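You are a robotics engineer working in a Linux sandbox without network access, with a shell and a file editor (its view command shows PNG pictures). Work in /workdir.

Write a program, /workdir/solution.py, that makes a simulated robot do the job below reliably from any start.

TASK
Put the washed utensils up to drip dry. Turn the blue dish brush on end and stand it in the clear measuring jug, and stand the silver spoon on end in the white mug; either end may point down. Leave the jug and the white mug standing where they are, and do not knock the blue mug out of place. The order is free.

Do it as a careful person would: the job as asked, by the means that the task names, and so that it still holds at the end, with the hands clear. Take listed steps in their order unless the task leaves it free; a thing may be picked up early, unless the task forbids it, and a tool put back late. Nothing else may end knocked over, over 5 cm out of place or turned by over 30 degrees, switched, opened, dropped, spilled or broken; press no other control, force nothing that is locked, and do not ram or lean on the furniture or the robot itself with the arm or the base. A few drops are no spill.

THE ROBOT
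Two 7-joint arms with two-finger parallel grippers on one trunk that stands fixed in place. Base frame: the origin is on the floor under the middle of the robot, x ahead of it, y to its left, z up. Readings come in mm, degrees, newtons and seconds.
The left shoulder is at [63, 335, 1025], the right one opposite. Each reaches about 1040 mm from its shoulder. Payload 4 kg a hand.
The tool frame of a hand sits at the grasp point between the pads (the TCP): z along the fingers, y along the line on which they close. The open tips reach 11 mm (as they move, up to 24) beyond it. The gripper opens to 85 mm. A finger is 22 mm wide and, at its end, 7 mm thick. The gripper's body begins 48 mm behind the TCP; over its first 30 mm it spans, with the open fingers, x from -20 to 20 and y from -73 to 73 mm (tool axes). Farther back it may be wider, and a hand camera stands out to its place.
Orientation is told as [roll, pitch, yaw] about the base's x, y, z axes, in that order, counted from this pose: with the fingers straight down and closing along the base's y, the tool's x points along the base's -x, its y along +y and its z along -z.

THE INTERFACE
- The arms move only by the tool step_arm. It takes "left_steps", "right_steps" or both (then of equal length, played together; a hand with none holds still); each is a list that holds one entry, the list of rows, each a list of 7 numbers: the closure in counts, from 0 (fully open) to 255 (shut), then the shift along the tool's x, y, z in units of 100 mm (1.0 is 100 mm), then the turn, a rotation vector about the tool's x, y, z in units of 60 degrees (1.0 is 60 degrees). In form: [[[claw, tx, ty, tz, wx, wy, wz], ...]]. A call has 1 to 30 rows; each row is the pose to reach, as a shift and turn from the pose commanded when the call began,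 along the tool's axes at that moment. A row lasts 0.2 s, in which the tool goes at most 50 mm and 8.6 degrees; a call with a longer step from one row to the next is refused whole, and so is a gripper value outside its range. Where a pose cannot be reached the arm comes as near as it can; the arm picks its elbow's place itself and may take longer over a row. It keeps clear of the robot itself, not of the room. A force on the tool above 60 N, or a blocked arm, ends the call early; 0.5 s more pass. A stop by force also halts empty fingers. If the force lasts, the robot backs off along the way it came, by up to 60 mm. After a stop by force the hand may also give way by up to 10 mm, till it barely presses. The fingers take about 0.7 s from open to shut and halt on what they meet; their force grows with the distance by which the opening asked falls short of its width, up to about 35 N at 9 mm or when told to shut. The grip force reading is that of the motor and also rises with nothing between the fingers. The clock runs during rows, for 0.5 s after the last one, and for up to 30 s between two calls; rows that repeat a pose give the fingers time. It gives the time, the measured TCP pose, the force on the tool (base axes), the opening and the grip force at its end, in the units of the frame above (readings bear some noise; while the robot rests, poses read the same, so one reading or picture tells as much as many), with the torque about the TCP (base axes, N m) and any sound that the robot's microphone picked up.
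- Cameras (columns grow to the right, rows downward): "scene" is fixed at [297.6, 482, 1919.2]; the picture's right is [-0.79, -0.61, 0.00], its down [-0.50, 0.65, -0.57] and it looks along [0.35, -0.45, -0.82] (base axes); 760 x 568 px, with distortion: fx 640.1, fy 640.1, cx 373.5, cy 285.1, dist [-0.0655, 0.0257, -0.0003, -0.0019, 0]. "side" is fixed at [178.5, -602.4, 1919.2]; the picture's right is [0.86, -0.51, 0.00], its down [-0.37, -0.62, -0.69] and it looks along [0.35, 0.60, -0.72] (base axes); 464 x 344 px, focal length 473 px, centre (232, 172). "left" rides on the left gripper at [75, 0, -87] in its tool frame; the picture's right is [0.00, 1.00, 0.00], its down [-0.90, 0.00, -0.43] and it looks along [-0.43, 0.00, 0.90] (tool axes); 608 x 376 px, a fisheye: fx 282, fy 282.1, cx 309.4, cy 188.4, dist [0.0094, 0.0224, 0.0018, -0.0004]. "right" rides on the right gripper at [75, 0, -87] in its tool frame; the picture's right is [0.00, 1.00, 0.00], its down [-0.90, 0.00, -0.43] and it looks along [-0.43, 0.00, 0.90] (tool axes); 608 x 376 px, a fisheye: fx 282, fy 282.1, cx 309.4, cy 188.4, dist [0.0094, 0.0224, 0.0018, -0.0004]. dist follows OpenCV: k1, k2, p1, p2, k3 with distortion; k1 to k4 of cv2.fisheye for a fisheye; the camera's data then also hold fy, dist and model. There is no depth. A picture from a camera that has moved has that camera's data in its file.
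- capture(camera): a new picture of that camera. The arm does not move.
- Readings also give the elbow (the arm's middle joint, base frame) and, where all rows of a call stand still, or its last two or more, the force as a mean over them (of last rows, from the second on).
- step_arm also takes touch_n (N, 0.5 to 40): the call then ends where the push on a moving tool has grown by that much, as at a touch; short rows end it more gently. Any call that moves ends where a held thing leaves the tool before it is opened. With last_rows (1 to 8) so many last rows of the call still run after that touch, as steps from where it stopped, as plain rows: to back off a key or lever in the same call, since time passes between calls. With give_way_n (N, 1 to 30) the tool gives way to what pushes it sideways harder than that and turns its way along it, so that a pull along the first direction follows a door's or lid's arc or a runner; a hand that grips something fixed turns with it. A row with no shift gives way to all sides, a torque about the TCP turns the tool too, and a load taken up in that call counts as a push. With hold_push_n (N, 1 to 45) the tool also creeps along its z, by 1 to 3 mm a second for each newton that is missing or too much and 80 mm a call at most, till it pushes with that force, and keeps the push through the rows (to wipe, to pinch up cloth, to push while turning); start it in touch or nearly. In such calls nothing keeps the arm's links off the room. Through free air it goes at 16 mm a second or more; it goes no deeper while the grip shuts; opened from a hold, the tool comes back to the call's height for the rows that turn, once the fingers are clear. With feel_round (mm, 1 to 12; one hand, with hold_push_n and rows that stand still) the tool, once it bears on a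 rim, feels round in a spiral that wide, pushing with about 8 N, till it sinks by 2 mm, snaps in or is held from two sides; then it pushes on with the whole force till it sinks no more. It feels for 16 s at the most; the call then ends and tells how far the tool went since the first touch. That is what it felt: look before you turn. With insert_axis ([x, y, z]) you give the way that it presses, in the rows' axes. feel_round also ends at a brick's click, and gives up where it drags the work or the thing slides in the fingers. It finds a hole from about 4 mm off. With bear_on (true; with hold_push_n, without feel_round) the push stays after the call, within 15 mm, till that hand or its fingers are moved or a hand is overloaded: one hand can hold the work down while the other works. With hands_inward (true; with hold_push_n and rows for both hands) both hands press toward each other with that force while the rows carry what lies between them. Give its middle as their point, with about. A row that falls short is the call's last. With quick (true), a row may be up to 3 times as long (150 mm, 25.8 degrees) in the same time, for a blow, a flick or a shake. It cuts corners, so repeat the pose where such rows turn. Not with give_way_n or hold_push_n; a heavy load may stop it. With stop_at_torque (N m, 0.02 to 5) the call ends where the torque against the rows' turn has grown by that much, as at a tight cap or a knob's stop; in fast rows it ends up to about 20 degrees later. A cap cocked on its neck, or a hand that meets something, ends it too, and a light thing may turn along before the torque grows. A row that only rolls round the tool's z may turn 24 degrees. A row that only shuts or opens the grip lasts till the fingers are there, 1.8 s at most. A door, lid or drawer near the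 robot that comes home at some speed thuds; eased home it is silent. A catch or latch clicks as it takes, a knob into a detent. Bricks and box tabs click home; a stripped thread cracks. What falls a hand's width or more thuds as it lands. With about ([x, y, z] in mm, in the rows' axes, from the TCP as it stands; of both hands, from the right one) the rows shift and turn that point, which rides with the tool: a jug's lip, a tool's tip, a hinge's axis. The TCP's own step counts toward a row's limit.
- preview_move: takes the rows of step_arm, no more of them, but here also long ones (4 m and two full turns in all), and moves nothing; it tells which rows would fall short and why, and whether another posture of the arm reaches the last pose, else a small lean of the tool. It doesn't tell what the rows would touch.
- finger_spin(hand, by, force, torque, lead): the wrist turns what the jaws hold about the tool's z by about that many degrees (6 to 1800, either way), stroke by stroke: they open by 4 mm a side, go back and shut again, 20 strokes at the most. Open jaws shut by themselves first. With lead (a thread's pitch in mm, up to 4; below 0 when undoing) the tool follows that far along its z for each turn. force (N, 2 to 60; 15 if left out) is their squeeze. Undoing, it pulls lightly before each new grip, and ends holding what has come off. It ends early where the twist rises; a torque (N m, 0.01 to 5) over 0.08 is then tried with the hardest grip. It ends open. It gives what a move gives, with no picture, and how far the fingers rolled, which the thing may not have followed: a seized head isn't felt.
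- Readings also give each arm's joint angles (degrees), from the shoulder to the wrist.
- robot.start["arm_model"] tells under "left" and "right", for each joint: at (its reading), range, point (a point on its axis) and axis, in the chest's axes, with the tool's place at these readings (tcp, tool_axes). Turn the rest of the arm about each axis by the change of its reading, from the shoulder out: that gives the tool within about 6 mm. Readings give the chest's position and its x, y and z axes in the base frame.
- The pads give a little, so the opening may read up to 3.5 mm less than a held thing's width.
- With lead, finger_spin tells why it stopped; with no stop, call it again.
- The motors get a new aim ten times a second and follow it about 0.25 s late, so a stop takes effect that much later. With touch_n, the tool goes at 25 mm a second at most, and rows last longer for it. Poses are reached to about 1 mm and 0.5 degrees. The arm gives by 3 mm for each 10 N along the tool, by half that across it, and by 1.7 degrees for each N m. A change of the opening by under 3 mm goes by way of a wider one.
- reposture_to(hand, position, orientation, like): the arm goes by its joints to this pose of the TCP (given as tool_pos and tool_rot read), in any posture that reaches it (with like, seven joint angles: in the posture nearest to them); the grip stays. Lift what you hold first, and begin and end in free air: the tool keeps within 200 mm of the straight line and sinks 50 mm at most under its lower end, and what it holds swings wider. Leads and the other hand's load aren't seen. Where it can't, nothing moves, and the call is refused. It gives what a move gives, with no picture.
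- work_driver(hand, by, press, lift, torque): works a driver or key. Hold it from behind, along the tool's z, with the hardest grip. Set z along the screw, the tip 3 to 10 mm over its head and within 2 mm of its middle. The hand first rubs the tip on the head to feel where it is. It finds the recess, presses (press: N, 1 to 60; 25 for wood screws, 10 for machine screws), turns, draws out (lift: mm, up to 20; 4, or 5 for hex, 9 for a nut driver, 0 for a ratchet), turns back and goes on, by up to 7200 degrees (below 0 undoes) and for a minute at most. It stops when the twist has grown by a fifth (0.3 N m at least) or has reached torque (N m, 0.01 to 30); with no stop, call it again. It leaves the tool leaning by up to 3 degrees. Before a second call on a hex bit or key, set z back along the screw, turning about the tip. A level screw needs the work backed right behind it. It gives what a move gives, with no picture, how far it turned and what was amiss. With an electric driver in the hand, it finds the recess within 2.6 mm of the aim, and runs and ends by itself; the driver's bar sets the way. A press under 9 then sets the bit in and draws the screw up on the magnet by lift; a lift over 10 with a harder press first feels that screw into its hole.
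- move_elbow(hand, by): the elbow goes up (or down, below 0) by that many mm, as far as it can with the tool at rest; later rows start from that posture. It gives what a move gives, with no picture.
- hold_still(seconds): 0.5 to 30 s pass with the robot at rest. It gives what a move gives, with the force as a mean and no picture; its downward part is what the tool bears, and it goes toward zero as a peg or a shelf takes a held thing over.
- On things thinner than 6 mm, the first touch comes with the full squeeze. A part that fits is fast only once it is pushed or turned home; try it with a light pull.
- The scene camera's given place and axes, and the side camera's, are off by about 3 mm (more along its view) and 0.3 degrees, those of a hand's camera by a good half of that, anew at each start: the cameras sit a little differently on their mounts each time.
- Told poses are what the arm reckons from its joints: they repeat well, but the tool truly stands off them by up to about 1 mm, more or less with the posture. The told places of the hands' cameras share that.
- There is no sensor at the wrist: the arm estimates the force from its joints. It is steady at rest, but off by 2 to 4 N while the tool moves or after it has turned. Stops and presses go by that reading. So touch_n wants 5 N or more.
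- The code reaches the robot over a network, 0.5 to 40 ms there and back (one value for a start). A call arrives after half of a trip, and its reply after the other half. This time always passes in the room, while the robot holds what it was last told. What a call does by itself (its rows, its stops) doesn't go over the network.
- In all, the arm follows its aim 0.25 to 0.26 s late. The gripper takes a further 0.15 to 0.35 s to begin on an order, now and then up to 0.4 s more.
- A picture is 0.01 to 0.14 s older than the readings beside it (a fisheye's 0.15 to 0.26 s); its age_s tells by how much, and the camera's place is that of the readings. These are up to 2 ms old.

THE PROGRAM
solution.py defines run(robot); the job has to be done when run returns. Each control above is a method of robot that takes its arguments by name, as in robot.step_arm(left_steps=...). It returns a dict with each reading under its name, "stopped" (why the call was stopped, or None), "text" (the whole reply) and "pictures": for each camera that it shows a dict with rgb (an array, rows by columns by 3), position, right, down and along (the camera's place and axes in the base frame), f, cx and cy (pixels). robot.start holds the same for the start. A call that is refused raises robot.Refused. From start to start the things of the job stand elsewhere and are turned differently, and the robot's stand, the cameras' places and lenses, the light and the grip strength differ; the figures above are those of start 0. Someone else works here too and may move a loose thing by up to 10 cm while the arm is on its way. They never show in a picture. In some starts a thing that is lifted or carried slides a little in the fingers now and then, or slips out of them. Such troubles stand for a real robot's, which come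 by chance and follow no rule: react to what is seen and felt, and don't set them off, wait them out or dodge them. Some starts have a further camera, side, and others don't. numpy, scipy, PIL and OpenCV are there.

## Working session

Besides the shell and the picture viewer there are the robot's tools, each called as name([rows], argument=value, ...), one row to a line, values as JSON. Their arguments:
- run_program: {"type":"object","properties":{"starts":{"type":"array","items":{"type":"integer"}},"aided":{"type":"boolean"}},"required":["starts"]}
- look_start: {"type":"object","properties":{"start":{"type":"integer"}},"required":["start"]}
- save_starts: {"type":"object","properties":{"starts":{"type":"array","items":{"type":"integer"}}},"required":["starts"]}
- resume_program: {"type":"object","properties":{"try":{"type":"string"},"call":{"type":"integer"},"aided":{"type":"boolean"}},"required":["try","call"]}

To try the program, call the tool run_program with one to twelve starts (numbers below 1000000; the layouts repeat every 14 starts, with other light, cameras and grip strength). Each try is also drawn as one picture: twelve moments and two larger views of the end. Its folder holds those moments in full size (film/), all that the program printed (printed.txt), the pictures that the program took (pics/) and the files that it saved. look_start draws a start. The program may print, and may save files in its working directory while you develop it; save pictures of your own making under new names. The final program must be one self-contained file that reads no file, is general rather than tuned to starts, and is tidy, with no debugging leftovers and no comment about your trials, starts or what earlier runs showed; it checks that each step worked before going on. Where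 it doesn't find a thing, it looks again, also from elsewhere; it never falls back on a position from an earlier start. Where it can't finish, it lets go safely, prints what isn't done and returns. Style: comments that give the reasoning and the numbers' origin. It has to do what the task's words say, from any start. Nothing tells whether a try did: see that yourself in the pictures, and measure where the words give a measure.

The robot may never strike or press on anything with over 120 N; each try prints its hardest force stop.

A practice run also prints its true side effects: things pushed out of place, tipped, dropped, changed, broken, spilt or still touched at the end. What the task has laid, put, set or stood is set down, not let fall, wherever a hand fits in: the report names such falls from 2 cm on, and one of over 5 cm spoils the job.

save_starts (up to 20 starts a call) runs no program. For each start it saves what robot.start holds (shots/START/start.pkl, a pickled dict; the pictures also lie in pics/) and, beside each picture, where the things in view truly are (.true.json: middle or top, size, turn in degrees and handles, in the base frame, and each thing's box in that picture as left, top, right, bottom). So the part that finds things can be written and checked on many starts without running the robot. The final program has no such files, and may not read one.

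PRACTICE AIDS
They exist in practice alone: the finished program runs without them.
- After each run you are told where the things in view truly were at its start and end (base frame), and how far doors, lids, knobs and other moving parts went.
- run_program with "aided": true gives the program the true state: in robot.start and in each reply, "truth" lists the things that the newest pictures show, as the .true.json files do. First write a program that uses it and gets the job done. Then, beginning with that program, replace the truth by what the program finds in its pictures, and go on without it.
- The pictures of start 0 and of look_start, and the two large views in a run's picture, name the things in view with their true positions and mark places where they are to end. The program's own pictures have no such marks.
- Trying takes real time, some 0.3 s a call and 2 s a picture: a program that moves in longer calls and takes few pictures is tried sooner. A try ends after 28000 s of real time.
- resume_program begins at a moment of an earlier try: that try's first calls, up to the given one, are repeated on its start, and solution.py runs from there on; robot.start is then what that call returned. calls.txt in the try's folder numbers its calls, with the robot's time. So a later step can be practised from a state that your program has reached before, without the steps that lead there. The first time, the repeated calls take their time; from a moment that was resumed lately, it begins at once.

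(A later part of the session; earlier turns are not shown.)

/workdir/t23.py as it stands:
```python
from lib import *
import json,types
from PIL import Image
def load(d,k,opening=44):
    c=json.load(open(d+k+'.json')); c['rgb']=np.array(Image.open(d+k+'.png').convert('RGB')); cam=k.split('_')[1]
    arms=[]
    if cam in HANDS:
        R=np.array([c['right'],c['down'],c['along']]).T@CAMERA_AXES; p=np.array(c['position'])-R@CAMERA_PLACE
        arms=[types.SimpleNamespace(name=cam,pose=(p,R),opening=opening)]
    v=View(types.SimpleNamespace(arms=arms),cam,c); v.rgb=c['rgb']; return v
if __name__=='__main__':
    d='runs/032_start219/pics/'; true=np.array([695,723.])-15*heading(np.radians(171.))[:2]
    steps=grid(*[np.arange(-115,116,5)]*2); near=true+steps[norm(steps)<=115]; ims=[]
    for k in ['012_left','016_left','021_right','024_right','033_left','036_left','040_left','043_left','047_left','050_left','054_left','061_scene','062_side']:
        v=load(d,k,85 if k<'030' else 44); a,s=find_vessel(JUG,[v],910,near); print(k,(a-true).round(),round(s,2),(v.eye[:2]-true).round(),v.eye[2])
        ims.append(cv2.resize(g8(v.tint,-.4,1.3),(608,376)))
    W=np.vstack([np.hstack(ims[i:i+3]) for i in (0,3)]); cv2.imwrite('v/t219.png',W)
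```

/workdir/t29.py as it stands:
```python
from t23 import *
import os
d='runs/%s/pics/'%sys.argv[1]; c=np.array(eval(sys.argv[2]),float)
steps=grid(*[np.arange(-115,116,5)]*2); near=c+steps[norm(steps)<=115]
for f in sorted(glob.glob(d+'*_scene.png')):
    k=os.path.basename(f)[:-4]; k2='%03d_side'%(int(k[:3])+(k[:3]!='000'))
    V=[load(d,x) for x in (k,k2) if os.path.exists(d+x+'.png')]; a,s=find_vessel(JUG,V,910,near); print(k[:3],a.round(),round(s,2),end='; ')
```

run_program(starts=[270,271,272,273,274,276,277,278,279,280,283,303])

```text
start 270: the program ran to its end; ended at 290 s after 134 calls; force stops 0; side effects: none; picture: runs/048_start270/film.png
truly, at the start (base frame, mm): dish brush middle [662.0, -77.0, 930.0], turned -93.0 degrees; measuring jug middle [859.0, -78.0, 982.0], turned 160.0 degrees; spoon middle [548.0, -177.0, 919.0], turned 98.0 degrees; mug middle [552.0, 60.0, 957.0], turned -60.0 degrees; mug middle [612.0, 283.0, 957.0], turned -107.0 degrees
truly, at the end (base frame, mm): dish brush middle [913.0, -99.0, 1032.0], turned 160.0 degrees; measuring jug middle [859.0, -79.0, 982.0], turned 161.0 degrees; spoon middle [569.0, 67.0, 993.0], turned 153.0 degrees; mug middle [552.0, 60.0, 957.0], turned -60.0 degrees; mug middle [612.0, 283.0, 957.0], turned -107.0 degrees
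truly, parts that move: kettle lid turns from 0 (shut) to 82 (open) degrees: -0 at the start, -0 to -0 on the way, -0 at the end; kettle switch turns from 0 (shut) to 14 (open) degrees: 0 at the start, 0 to 0 on the way, 0 at the end; top sink unit drawer slides from 0 (shut) to 475 (open) mm: 0 at the start, 0 to 0 on the way, 0 at the end; second sink unit drawer slides from 0 (shut) to 475 (open) mm: 0 at the start, 0 to 0 on the way, 0 at the end; tap spout turns from 0 (shut) to 60 (open) degrees: 0 at the start, 0 to 0 on the way, 0 at the end
Done: the dish brush stands in the measuring jug.
Done: the spoon stands in the white mug.

start 271: the program ran to its end; ended at 317 s after 148 calls; force stops 0; side effects: none; picture: runs/048_start271/film.png
truly, at the start (base frame, mm): dish brush middle [646.0, -9.0, 930.0], turned 91.0 degrees; measuring jug middle [805.0, -11.0, 982.0], turned 75.0 degrees; spoon middle [539.0, -107.0, 919.0], turned 77.0 degrees; mug middle [520.0, 81.0, 957.0], turned 160.0 degrees; mug middle [562.0, 345.0, 957.0], turned 4.0 degrees
truly, at the end (base frame, mm): dish brush middle [837.0, -32.0, 1033.0], turned 169.0 degrees; measuring jug middle [805.0, -11.0, 982.0], turned 75.0 degrees; spoon middle [559.0, 60.0, 993.0], turned 134.0 degrees; mug middle [520.0, 81.0, 957.0], turned 161.0 degrees; mug middle [562.0, 345.0, 957.0], turned 4.0 degrees
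truly, parts that move: kettle lid turns from 0 (shut) to 82 (open) degrees: -0 at the start, -0 to -0 on the way, -0 at the end; kettle switch turns from 0 (shut) to 14 (open) degrees: 0 at the start, 0 to 0 on the way, 0 at the end; top sink unit drawer slides from 0 (shut) to 475 (open) mm: 0 at the start, 0 to 0 on the way, 0 at the end; second sink unit drawer slides from 0 (shut) to 475 (open) mm: 0 at the start, 0 to 0 on the way, 0 at the end; tap spout turns from 0 (shut) to 60 (open) degrees: 0 at the start, 0 to 0 on the way, 0 at the end
Setback: the spoon is no longer where it was
Done: the dish brush stands in the measuring jug.
Done: the spoon stands in the white mug.

start 272: the program ran to its end; ended at 298 s after 134 calls; force stops 0; side effects: none; picture: runs/048_start272/film.png
truly, at the start (base frame, mm): dish brush middle [680.0, -39.0, 930.0], turned -90.0 degrees; measuring jug middle [861.0, -175.0, 982.0], turned -106.0 degrees; spoon middle [528.0, -68.0, 919.0], turned 111.0 degrees; mug middle [546.0, 128.0, 957.0], turned 168.0 degrees; mug middle [581.0, 265.0, 957.0], turned -46.0 degrees
truly, at the end (base frame, mm): dish brush middle [828.0, -142.0, 1030.0], turned -24.0 degrees; measuring jug middle [861.0, -175.0, 982.0], turned -106.0 degrees; spoon middle [590.0, 120.0, 993.0], turned 164.0 degrees; mug middle [546.0, 128.0, 957.0], turned 168.0 degrees; mug middle [581.0, 265.0, 957.0], turned -46.0 degrees
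truly, parts that move: kettle lid turns from 0 (shut) to 82 (open) degrees: -0 at the start, -0 to -0 on the way, -0 at the end; kettle switch turns from 0 (shut) to 14 (open) degrees: 0 at the start, 0 to 0 on the way, 0 at the end; tap spout turns from 0 (shut) to 60 (open) degrees: 0 at the start, 0 to 0 on the way, 0 at the end; top sink unit drawer slides from 0 (shut) to 475 (open) mm: 0 at the start, 0 to 0 on the way, 0 at the end; second sink unit drawer slides from 0 (shut) to 475 (open) mm: 0 at the start, 0 to 0 on the way, 0 at the end; third sink unit drawer slides from 0 (shut) to 475 (open) mm: 0 at the start, 0 to 0 on the way, 0 at the end
Done: the dish brush stands in the measuring jug.
Done: the spoon stands in the white mug.

start 273: the program ran to its end; ended at 333 s after 157 calls; force stops 0; side effects: none; picture: runs/048_start273/film.png
truly, at the start (base frame, mm): dish brush middle [641.0, -120.0, 930.0], turned -90.0 degrees; measuring jug middle [983.0, -173.0, 982.0], turned -72.0 degrees; spoon middle [516.0, -198.0, 919.0], turned 85.0 degrees; mug middle [558.0, 133.0, 957.0], turned 27.0 degrees; mug middle [580.0, 257.0, 957.0], turned -9.0 degrees
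truly, at the end (base frame, mm): dish brush middle [1016.0, -151.0, 1034.0], turned -164.0 degrees; measuring jug middle [983.0, -173.0, 982.0], turned -72.0 degrees; spoon middle [569.0, 118.0, 993.0], turned 155.0 degrees; mug middle [558.0, 133.0, 957.0], turned 27.0 degrees; mug middle [580.0, 257.0, 957.0], turned -9.0 degrees
truly, parts that move: kettle lid turns from 0 (shut) to 82 (open) degrees: -0 at the start, -0 to -0 on the way, -0 at the end; kettle switch turns from 0 (shut) to 14 (open) degrees: 0 at the start, 0 to 0 on the way, 0 at the end; tap spout turns from 0 (shut) to 60 (open) degrees: 0 at the start, 0 to 0 on the way, 0 at the end; top sink unit drawer slides from 0 (shut) to 475 (open) mm: 0 at the start, 0 to 0 on the way, 0 at the end; second sink unit drawer slides from 0 (shut) to 475 (open) mm: 0 at the start, 0 to 0 on the way, 0 at the end
Setback: the fingers closed to 0 mm, which is not the spoon's handle
Done: the dish brush stands in the measuring jug.
Done: the spoon stands in the white mug.

start 274: the program ran to its end; ended at 296 s after 135 calls; force stops 0; side effects: none; picture: runs/048_start274/film.png
truly, at the start (base frame, mm): dish brush middle [754.0, -107.0, 930.0], turned -13.0 degrees; measuring jug middle [835.0, 29.0, 982.0], turned 180.0 degrees; spoon middle [534.0, -125.0, 919.0], turned -124.0 degrees; mug middle [517.0, 179.0, 957.0], turned -72.0 degrees; mug middle [567.0, 360.0, 957.0], turned 4.0 degrees
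truly, at the end (base frame, mm): dish brush middle [894.0, 30.0, 1032.0], turned -178.0 degrees; measuring jug middle [836.0, 29.0, 982.0], turned 180.0 degrees; spoon middle [535.0, 210.0, 993.0], turned -155.0 degrees; mug middle [517.0, 179.0, 957.0], turned -72.0 degrees; mug middle [567.0, 360.0, 957.0], turned 4.0 degrees
truly, parts that move: kettle lid turns from 0 (shut) to 82 (open) degrees: -0 at the start, -0 to -0 on the way, -0 at the end; kettle switch turns from 0 (shut) to 14 (open) degrees: 0 at the start, 0 to 0 on the way, 0 at the end; top sink unit drawer slides from 0 (shut) to 475 (open) mm: 0 at the start, 0 to 0 on the way, 0 at the end; second sink unit drawer slides from 0 (shut) to 475 (open) mm: 0 at the start, 0 to 0 on the way, 0 at the end
Done: the dish brush stands in the measuring jug.
Done: the spoon stands in the white mug.

start 276: the program ran to its end; ended at 495 s after 211 calls; force stops 0; side effects: none; picture: runs/048_start276/film.png
truly, at the start (base frame, mm): dish brush middle [612.0, -20.0, 930.0], turned -90.0 degrees; measuring jug middle [957.0, -76.0, 982.0], turned 148.0 degrees; spoon middle [519.0, -42.0, 919.0], turned 113.0 degrees; mug middle [541.0, 220.0, 957.0], turned 18.0 degrees; mug middle [535.0, 389.0, 957.0], turned -167.0 degrees
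truly, at the end (base frame, mm): dish brush middle [1006.0, -67.0, 1036.0], turned -163.0 degrees; measuring jug middle [957.0, -76.0, 982.0], turned 148.0 degrees; spoon middle [550.0, 217.0, 993.0], turned -174.0 degrees; mug middle [541.0, 220.0, 957.0], turned 18.0 degrees; mug middle [535.0, 389.0, 957.0], turned -167.0 degrees
truly, parts that move: kettle lid turns from 0 (shut) to 82 (open) degrees: -0 at the start, -0 to -0 on the way, -0 at the end; kettle switch turns from 0 (shut) to 14 (open) degrees: 0 at the start, 0 to 0 on the way, 0 at the end; tap spout turns from 0 (shut) to 60 (open) degrees: 0 at the start, 0 to 0 on the way, 0 at the end; top sink unit drawer slides from 0 (shut) to 475 (open) mm: 0 at the start, 0 to 0 on the way, 0 at the end; second sink unit drawer slides from 0 (shut) to 475 (open) mm: 0 at the start, 0 to 0 on the way, 0 at the end; tap lever turns from 0 (shut) to 40 (open) degrees: -0 at the start, -0 to -0 on the way, -0 at the end
Setback: the dish brush slipped out of the fingers
Setback: the dish brush slipped out of the fingers
Done: the dish brush stands in the measuring jug.
Done: the spoon stands in the white mug.

start 277: the program ran to its end; ended at 341 s after 150 calls; force stops 0; side effects: none; picture: runs/048_start277/film.png
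truly, at the start (base frame, mm): dish brush middle [680.0, -28.0, 930.0], turned -90.0 degrees; measuring jug middle [793.0, -76.0, 982.0], turned 96.0 degrees; spoon middle [609.0, -129.0, 919.0], turned -83.0 degrees; mug middle [537.0, 153.0, 957.0], turned -72.0 degrees; mug middle [614.0, 313.0, 957.0], turned 130.0 degrees
truly, at the end (base frame, mm): dish brush middle [833.0, -94.0, 1035.0], turned -178.0 degrees; measuring jug middle [793.0, -76.0, 982.0], turned 96.0 degrees; spoon middle [553.0, 185.0, 993.0], turned -146.0 degrees; mug middle [537.0, 153.0, 957.0], turned -72.0 degrees; mug middle [614.0, 313.0, 957.0], turned 130.0 degrees
truly, parts that move: kettle lid turns from 0 (shut) to 82 (open) degrees: -0 at the start, -0 to -0 on the way, -0 at the end; kettle switch turns from 0 (shut) to 14 (open) degrees: 0 at the start, 0 to 0 on the way, 0 at the end; tap spout turns from 0 (shut) to 60 (open) degrees: 0 at the start, 0 to 0 on the way, 0 at the end; top sink unit drawer slides from 0 (shut) to 475 (open) mm: 0 at the start, 0 to 0 on the way, 0 at the end; second sink unit drawer slides from 0 (shut) to 475 (open) mm: 0 at the start, 0 to 0 on the way, 0 at the end
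Setback: the dish brush is no longer where it was
Done: the dish brush stands in the measuring jug.
Done: the spoon stands in the white mug.

start 278: the program ran to its end; ended at 291 s after 132 calls; force stops 0; side effects: none; picture: runs/048_start278/film.png
truly, at the start (base frame, mm): dish brush middle [686.0, -133.0, 931.0], turned 112.0 degrees; measuring jug middle [891.0, -164.0, 982.0], turned -17.0 degrees; spoon middle [535.0, -92.0, 919.0], turned -108.0 degrees; mug middle [543.0, 110.0, 957.0], turned -60.0 degrees; mug middle [618.0, 315.0, 957.0], turned 150.0 degrees
truly, at the end (base frame, mm): dish brush middle [908.0, -178.0, 1033.0], turned 147.0 degrees; measuring jug middle [891.0, -163.0, 982.0], turned -17.0 degrees; spoon middle [556.0, 140.0, 993.0], turned -154.0 degrees; mug middle [543.0, 110.0, 957.0], turned -60.0 degrees; mug middle [618.0, 315.0, 957.0], turned 150.0 degrees
truly, parts that move: kettle lid turns from 0 (shut) to 82 (open) degrees: -0 at the start, -0 to -0 on the way, -0 at the end; kettle switch turns from 0 (shut) to 14 (open) degrees: 0 at the start, 0 to 0 on the way, 0 at the end; tap spout turns from 0 (shut) to 60 (open) degrees: 0 at the start, 0 to 0 on the way, 0 at the end; top sink unit drawer slides from 0 (shut) to 475 (open) mm: 0 at the start, 0 to 0 on the way, 0 at the end; tap lever turns from 0 (shut) to 40 (open) degrees: -0 at the start, -0 to -0 on the way, -0 at the end; second sink unit drawer slides from 0 (shut) to 475 (open) mm: 0 at the start, 0 to 0 on the way, 0 at the end
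Done: the dish brush stands in the measuring jug.
Done: the spoon stands in the white mug.

start 279: the program ran to its end; ended at 360 s after 151 calls; force stops 0; side effects: none; picture: runs/048_start279/film.png
truly, at the start (base frame, mm): dish brush middle [680.0, 22.0, 930.0], turned -90.0 degrees; measuring jug middle [932.0, -105.0, 982.0], turned -154.0 degrees; spoon middle [544.0, -34.0, 919.0], turned 69.0 degrees; mug middle [581.0, 186.0, 957.0], turned -175.0 degrees; mug middle [627.0, 393.0, 957.0], turned -70.0 degrees
truly, at the end (base frame, mm): dish brush middle [947.0, -41.0, 1028.0], turned -31.0 degrees; measuring jug middle [969.0, -63.0, 982.0], turned -154.0 degrees; spoon middle [626.0, 186.0, 993.0], turned 176.0 degrees; mug middle [581.0, 186.0, 957.0], turned -175.0 degrees; mug middle [627.0, 393.0, 957.0], turned -70.0 degrees
truly, parts that move: kettle lid turns from 0 (shut) to 82 (open) degrees: -0 at the start, -0 to -0 on the way, -0 at the end; kettle switch turns from 0 (shut) to 14 (open) degrees: 0 at the start, 0 to 0 on the way, 0 at the end; tap spout turns from 0 (shut) to 60 (open) degrees: 0 at the start, 0 to 0 on the way, 0 at the end; top sink unit drawer slides from 0 (shut) to 475 (open) mm: 0 at the start, 0 to 0 on the way, 0 at the end; second sink unit drawer slides from 0 (shut) to 475 (open) mm: 0 at the start, 0 to 0 on the way, 0 at the end
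Setback: the dish brush is no longer where it was
Done: the dish brush stands in the measuring jug.
Done: the spoon stands in the white mug.

start 280: the program ran to its end; ended at 392 s after 173 calls; force stops 0; side effects: none; picture: runs/048_start280/film.png
truly, at the start (base frame, mm): dish brush middle [774.0, -145.0, 930.0], turned -151.0 degrees; measuring jug middle [835.0, 17.0, 982.0], turned 180.0 degrees; spoon middle [516.0, -35.0, 919.0], turned -66.0 degrees; mug middle [590.0, 177.0, 957.0], turned -60.0 degrees; mug middle [614.0, 316.0, 957.0], turned -18.0 degrees
truly, at the end (base frame, mm): dish brush middle [888.0, 30.0, 1034.0], turned -158.0 degrees; measuring jug middle [836.0, 17.0, 982.0], turned 180.0 degrees; spoon middle [602.0, 210.0, 993.0], turned -145.0 degrees; mug middle [590.0, 177.0, 957.0], turned -60.0 degrees; mug middle [614.0, 316.0, 957.0], turned -18.0 degrees
truly, parts that move: kettle lid turns from 0 (shut) to 82 (open) degrees: -0 at the start, -0 to -0 on the way, -0 at the end; kettle switch turns from 0 (shut) to 14 (open) degrees: 0 at the start, 0 to 0 on the way, 0 at the end; top sink unit drawer slides from 0 (shut) to 475 (open) mm: 0 at the start, 0 to 0 on the way, 0 at the end; tap spout turns from 0 (shut) to 60 (open) degrees: 0 at the start, 0 to 0 on the way, 0 at the end; second sink unit drawer slides from 0 (shut) to 475 (open) mm: 0 at the start, 0 to 0 on the way, 0 at the end
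Setback: the dish brush is no longer where it was
Done: the dish brush stands in the measuring jug.
Done: the spoon stands in the white mug.

start 283: the program ran to its end; ended at 286 s after 131 calls; force stops 0; side effects: none; picture: runs/048_start283/film.png
truly, at the start (base frame, mm): dish brush middle [616.0, -120.0, 930.0], turned -90.0 degrees; measuring jug middle [946.0, -172.0, 982.0], turned -64.0 degrees; spoon middle [541.0, -235.0, 919.0], turned 88.0 degrees; mug middle [519.0, 133.0, 957.0], turned -102.0 degrees; mug middle [561.0, 300.0, 957.0], turned 10.0 degrees
truly, at the end (base frame, mm): dish brush middle [975.0, -143.0, 1034.0], turned -160.0 degrees; measuring jug middle [946.0, -171.0, 982.0], turned -64.0 degrees; spoon middle [551.0, 154.0, 993.0], turned 174.0 degrees; mug middle [519.0, 133.0, 957.0], turned -102.0 degrees; mug middle [561.0, 300.0, 957.0], turned 10.0 degrees
truly, parts that move: kettle lid turns from 0 (shut) to 82 (open) degrees: -0 at the start, -0 to -0 on the way, -0 at the end; kettle switch turns from 0 (shut) to 14 (open) degrees: 0 at the start, 0 to 0 on the way, 0 at the end; tap spout turns from 0 (shut) to 60 (open) degrees: 0 at the start, 0 to 0 on the way, 0 at the end; top sink unit drawer slides from 0 (shut) to 475 (open) mm: 0 at the start, 0 to 0 on the way, 0 at the end; second sink unit drawer slides from 0 (shut) to 475 (open) mm: 0 at the start, 0 to 0 on the way, 0 at the end
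Done: the dish brush stands in the measuring jug.
Done: the spoon stands in the white mug.

start 303: the program ran to its end; ended at 309 s after 147 calls; force stops 0; side effects: none; picture: runs/048_start303/film.png
truly, at the start (base frame, mm): dish brush middle [567.0, 377.0, 930.0], turned 177.0 degrees; measuring jug middle [695.0, 723.0, 982.0], turned 171.0 degrees; spoon middle [635.0, 202.0, 919.0], turned 12.0 degrees; mug middle [456.0, 256.0, 957.0], turned 69.0 degrees; mug middle [308.0, 318.0, 957.0], turned 153.0 degrees; kettle lid middle [355.0, 591.0, 1125.0], turned to -0.0 degrees (shut 0.0, open 82.0); kettle switch middle [407.0, 493.0, 948.0], turned to 0.0 degrees (shut 0.0, open 14.0); kettle middle [383.0, 590.0, 1024.0], turned 0.0 degrees
truly, at the end (base frame, mm): dish brush middle [674.0, 705.0, 1026.0], turned 3.0 degrees; measuring jug middle [695.0, 723.0, 982.0], turned 171.0 degrees; spoon middle [446.0, 266.0, 992.0], turned -81.0 degrees; mug middle [456.0, 256.0, 957.0], turned 69.0 degrees; mug middle [308.0, 318.0, 957.0], turned 153.0 degrees; kettle lid middle [355.0, 591.0, 1125.0], turned to -0.0 degrees (shut 0.0, open 82.0); kettle middle [383.0, 590.0, 1024.0], turned 0.0 degrees; kettle switch middle [407.0, 493.0, 948.0], turned to 0.0 degrees (shut 0.0, open 14.0); kettle base middle [352.0, 590.0, 921.0], turned 0.0 degrees
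truly, parts that move: kettle lid turns from 0 (shut) to 82 (open) degrees: -0 at the start, -0 to -0 on the way, -0 at the end; kettle switch turns from 0 (shut) to 14 (open) degrees: 0 at the start, 0 to 0 on the way, 0 at the end; tap spout turns from 0 (shut) to 60 (open) degrees: 0 at the start, 0 to 0 on the way, 0 at the end; top sink unit drawer slides from 0 (shut) to 475 (open) mm: 0 at the start, 0 to 0 on the way, 0 at the end; second sink unit drawer slides from 0 (shut) to 475 (open) mm: 0 at the start, 0 to 0 on the way, 0 at the end
Setback: the dish brush is no longer where it was
Done: the dish brush stands in the measuring jug.
Done: the spoon stands in the white mug.
```

```bash
cd /workdir && cmp solution.py sol_048.py && echo same; python3 t29.py 048_start279 "(945,-98)"; echo; cut -c1-60 runs/048_start279/calls.txt | sed -n '24,46p' | tr '\n' ';'; echo; python3 - <<'E'
import cv2,glob,numpy as np
ims=[]
for d in sorted(glob.glob('runs/048_start*')):
    im=cv2.resize(cv2.imread(sorted(glob.glob(d+'/film/*.png'))[-1]),(440,329),interpolation=cv2.INTER_AREA)
    cv2.putText(im,d[-3:],(5,22),0,.8,(0,0,255),2); ims.append(im)
cv2.imwrite('v/end048.png',np.vstack([np.hstack(ims[i:i+3]) for i in (0,3,6,9)]))
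E
grep -n -i -E "truth|pickle|open\(|trial|start [0-9]|debug|TODO" solution.py; grep -n "print(" solution.py; python3 lint.py
```

```text
same
000 [947. -94.] 0.46; 041 [947. -97.] 0.43; 049 [945. -92.] 0.32; 060 [984. -53.] 0.47; 066 [985. -55.] 0.36; 083 [983. -53.] 0.49; 092 [986. -53.] 0.36; 103 [984. -52.] 0.45; 118 [985. -56.] 0.46; 125 [985. -53.] 0.42; 140 [985. -53.] 0.44; 148 [984. -53.] 0.44; 160 [984. -52.] 0.49; 168 [985. -52.] 0.48; 
24 68.2 s step_arm;25 69.2 s hold_still;26 69.2 s capture;27 74.0 s step_arm;28 77.4 s step_arm;29 78.4 s hold_still;30 78.5 s capture;31 78.5 s capture;32 78.6 s capture;33 78.7 s capture;34 91.3 s step_arm;35 97.9 s step_arm;36 99.0 s hold_still;37 99.0 s capture;38 99.1 s capture;39 99.2 s capture;40 110.8 s step_arm;41 111.8 s hold_still;42 111.9 s capture;43 115.6 s step_arm;44 116.6 s hold_still;45 116.7 s capture;46 116.8 s capture;
1852:            print(f"Setback: {setback}")
1862:        print(f"The arms could not be parked: {setback}")
1865:            print(f"Not done: the {utensil.name} is not seen standing in the {utensil.vessel.name}.")
1867:            print(f"Done: the {utensil.name} stands in the {utensil.vessel.name}.")
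1868 lines; max 120
```

View /workdir/v/end048.png

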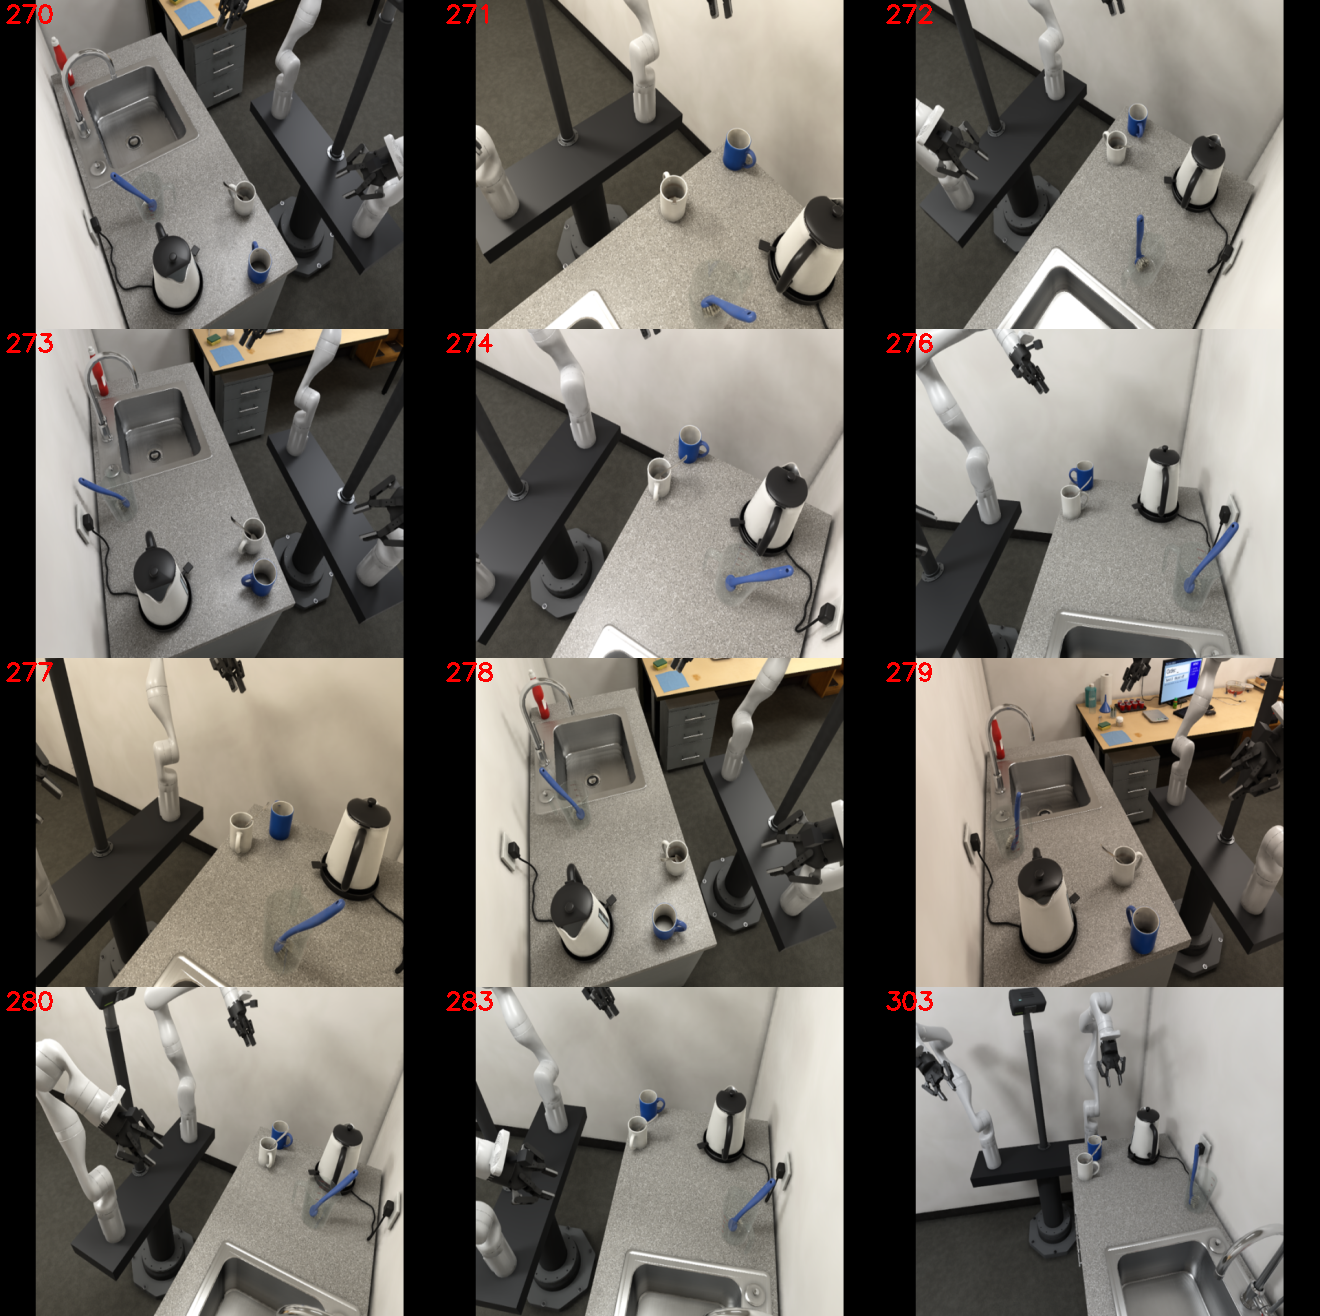

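```bash
cd /workdir && cmp solution.py sol_048.py && echo identical && python -m py_compile solution.py && echo compiles && grep -nE "truth|open\(|pickle|imread|np\.load" solution.py; wc -l solution.py
```

```text
identical
compiles
1867 solution.py
```

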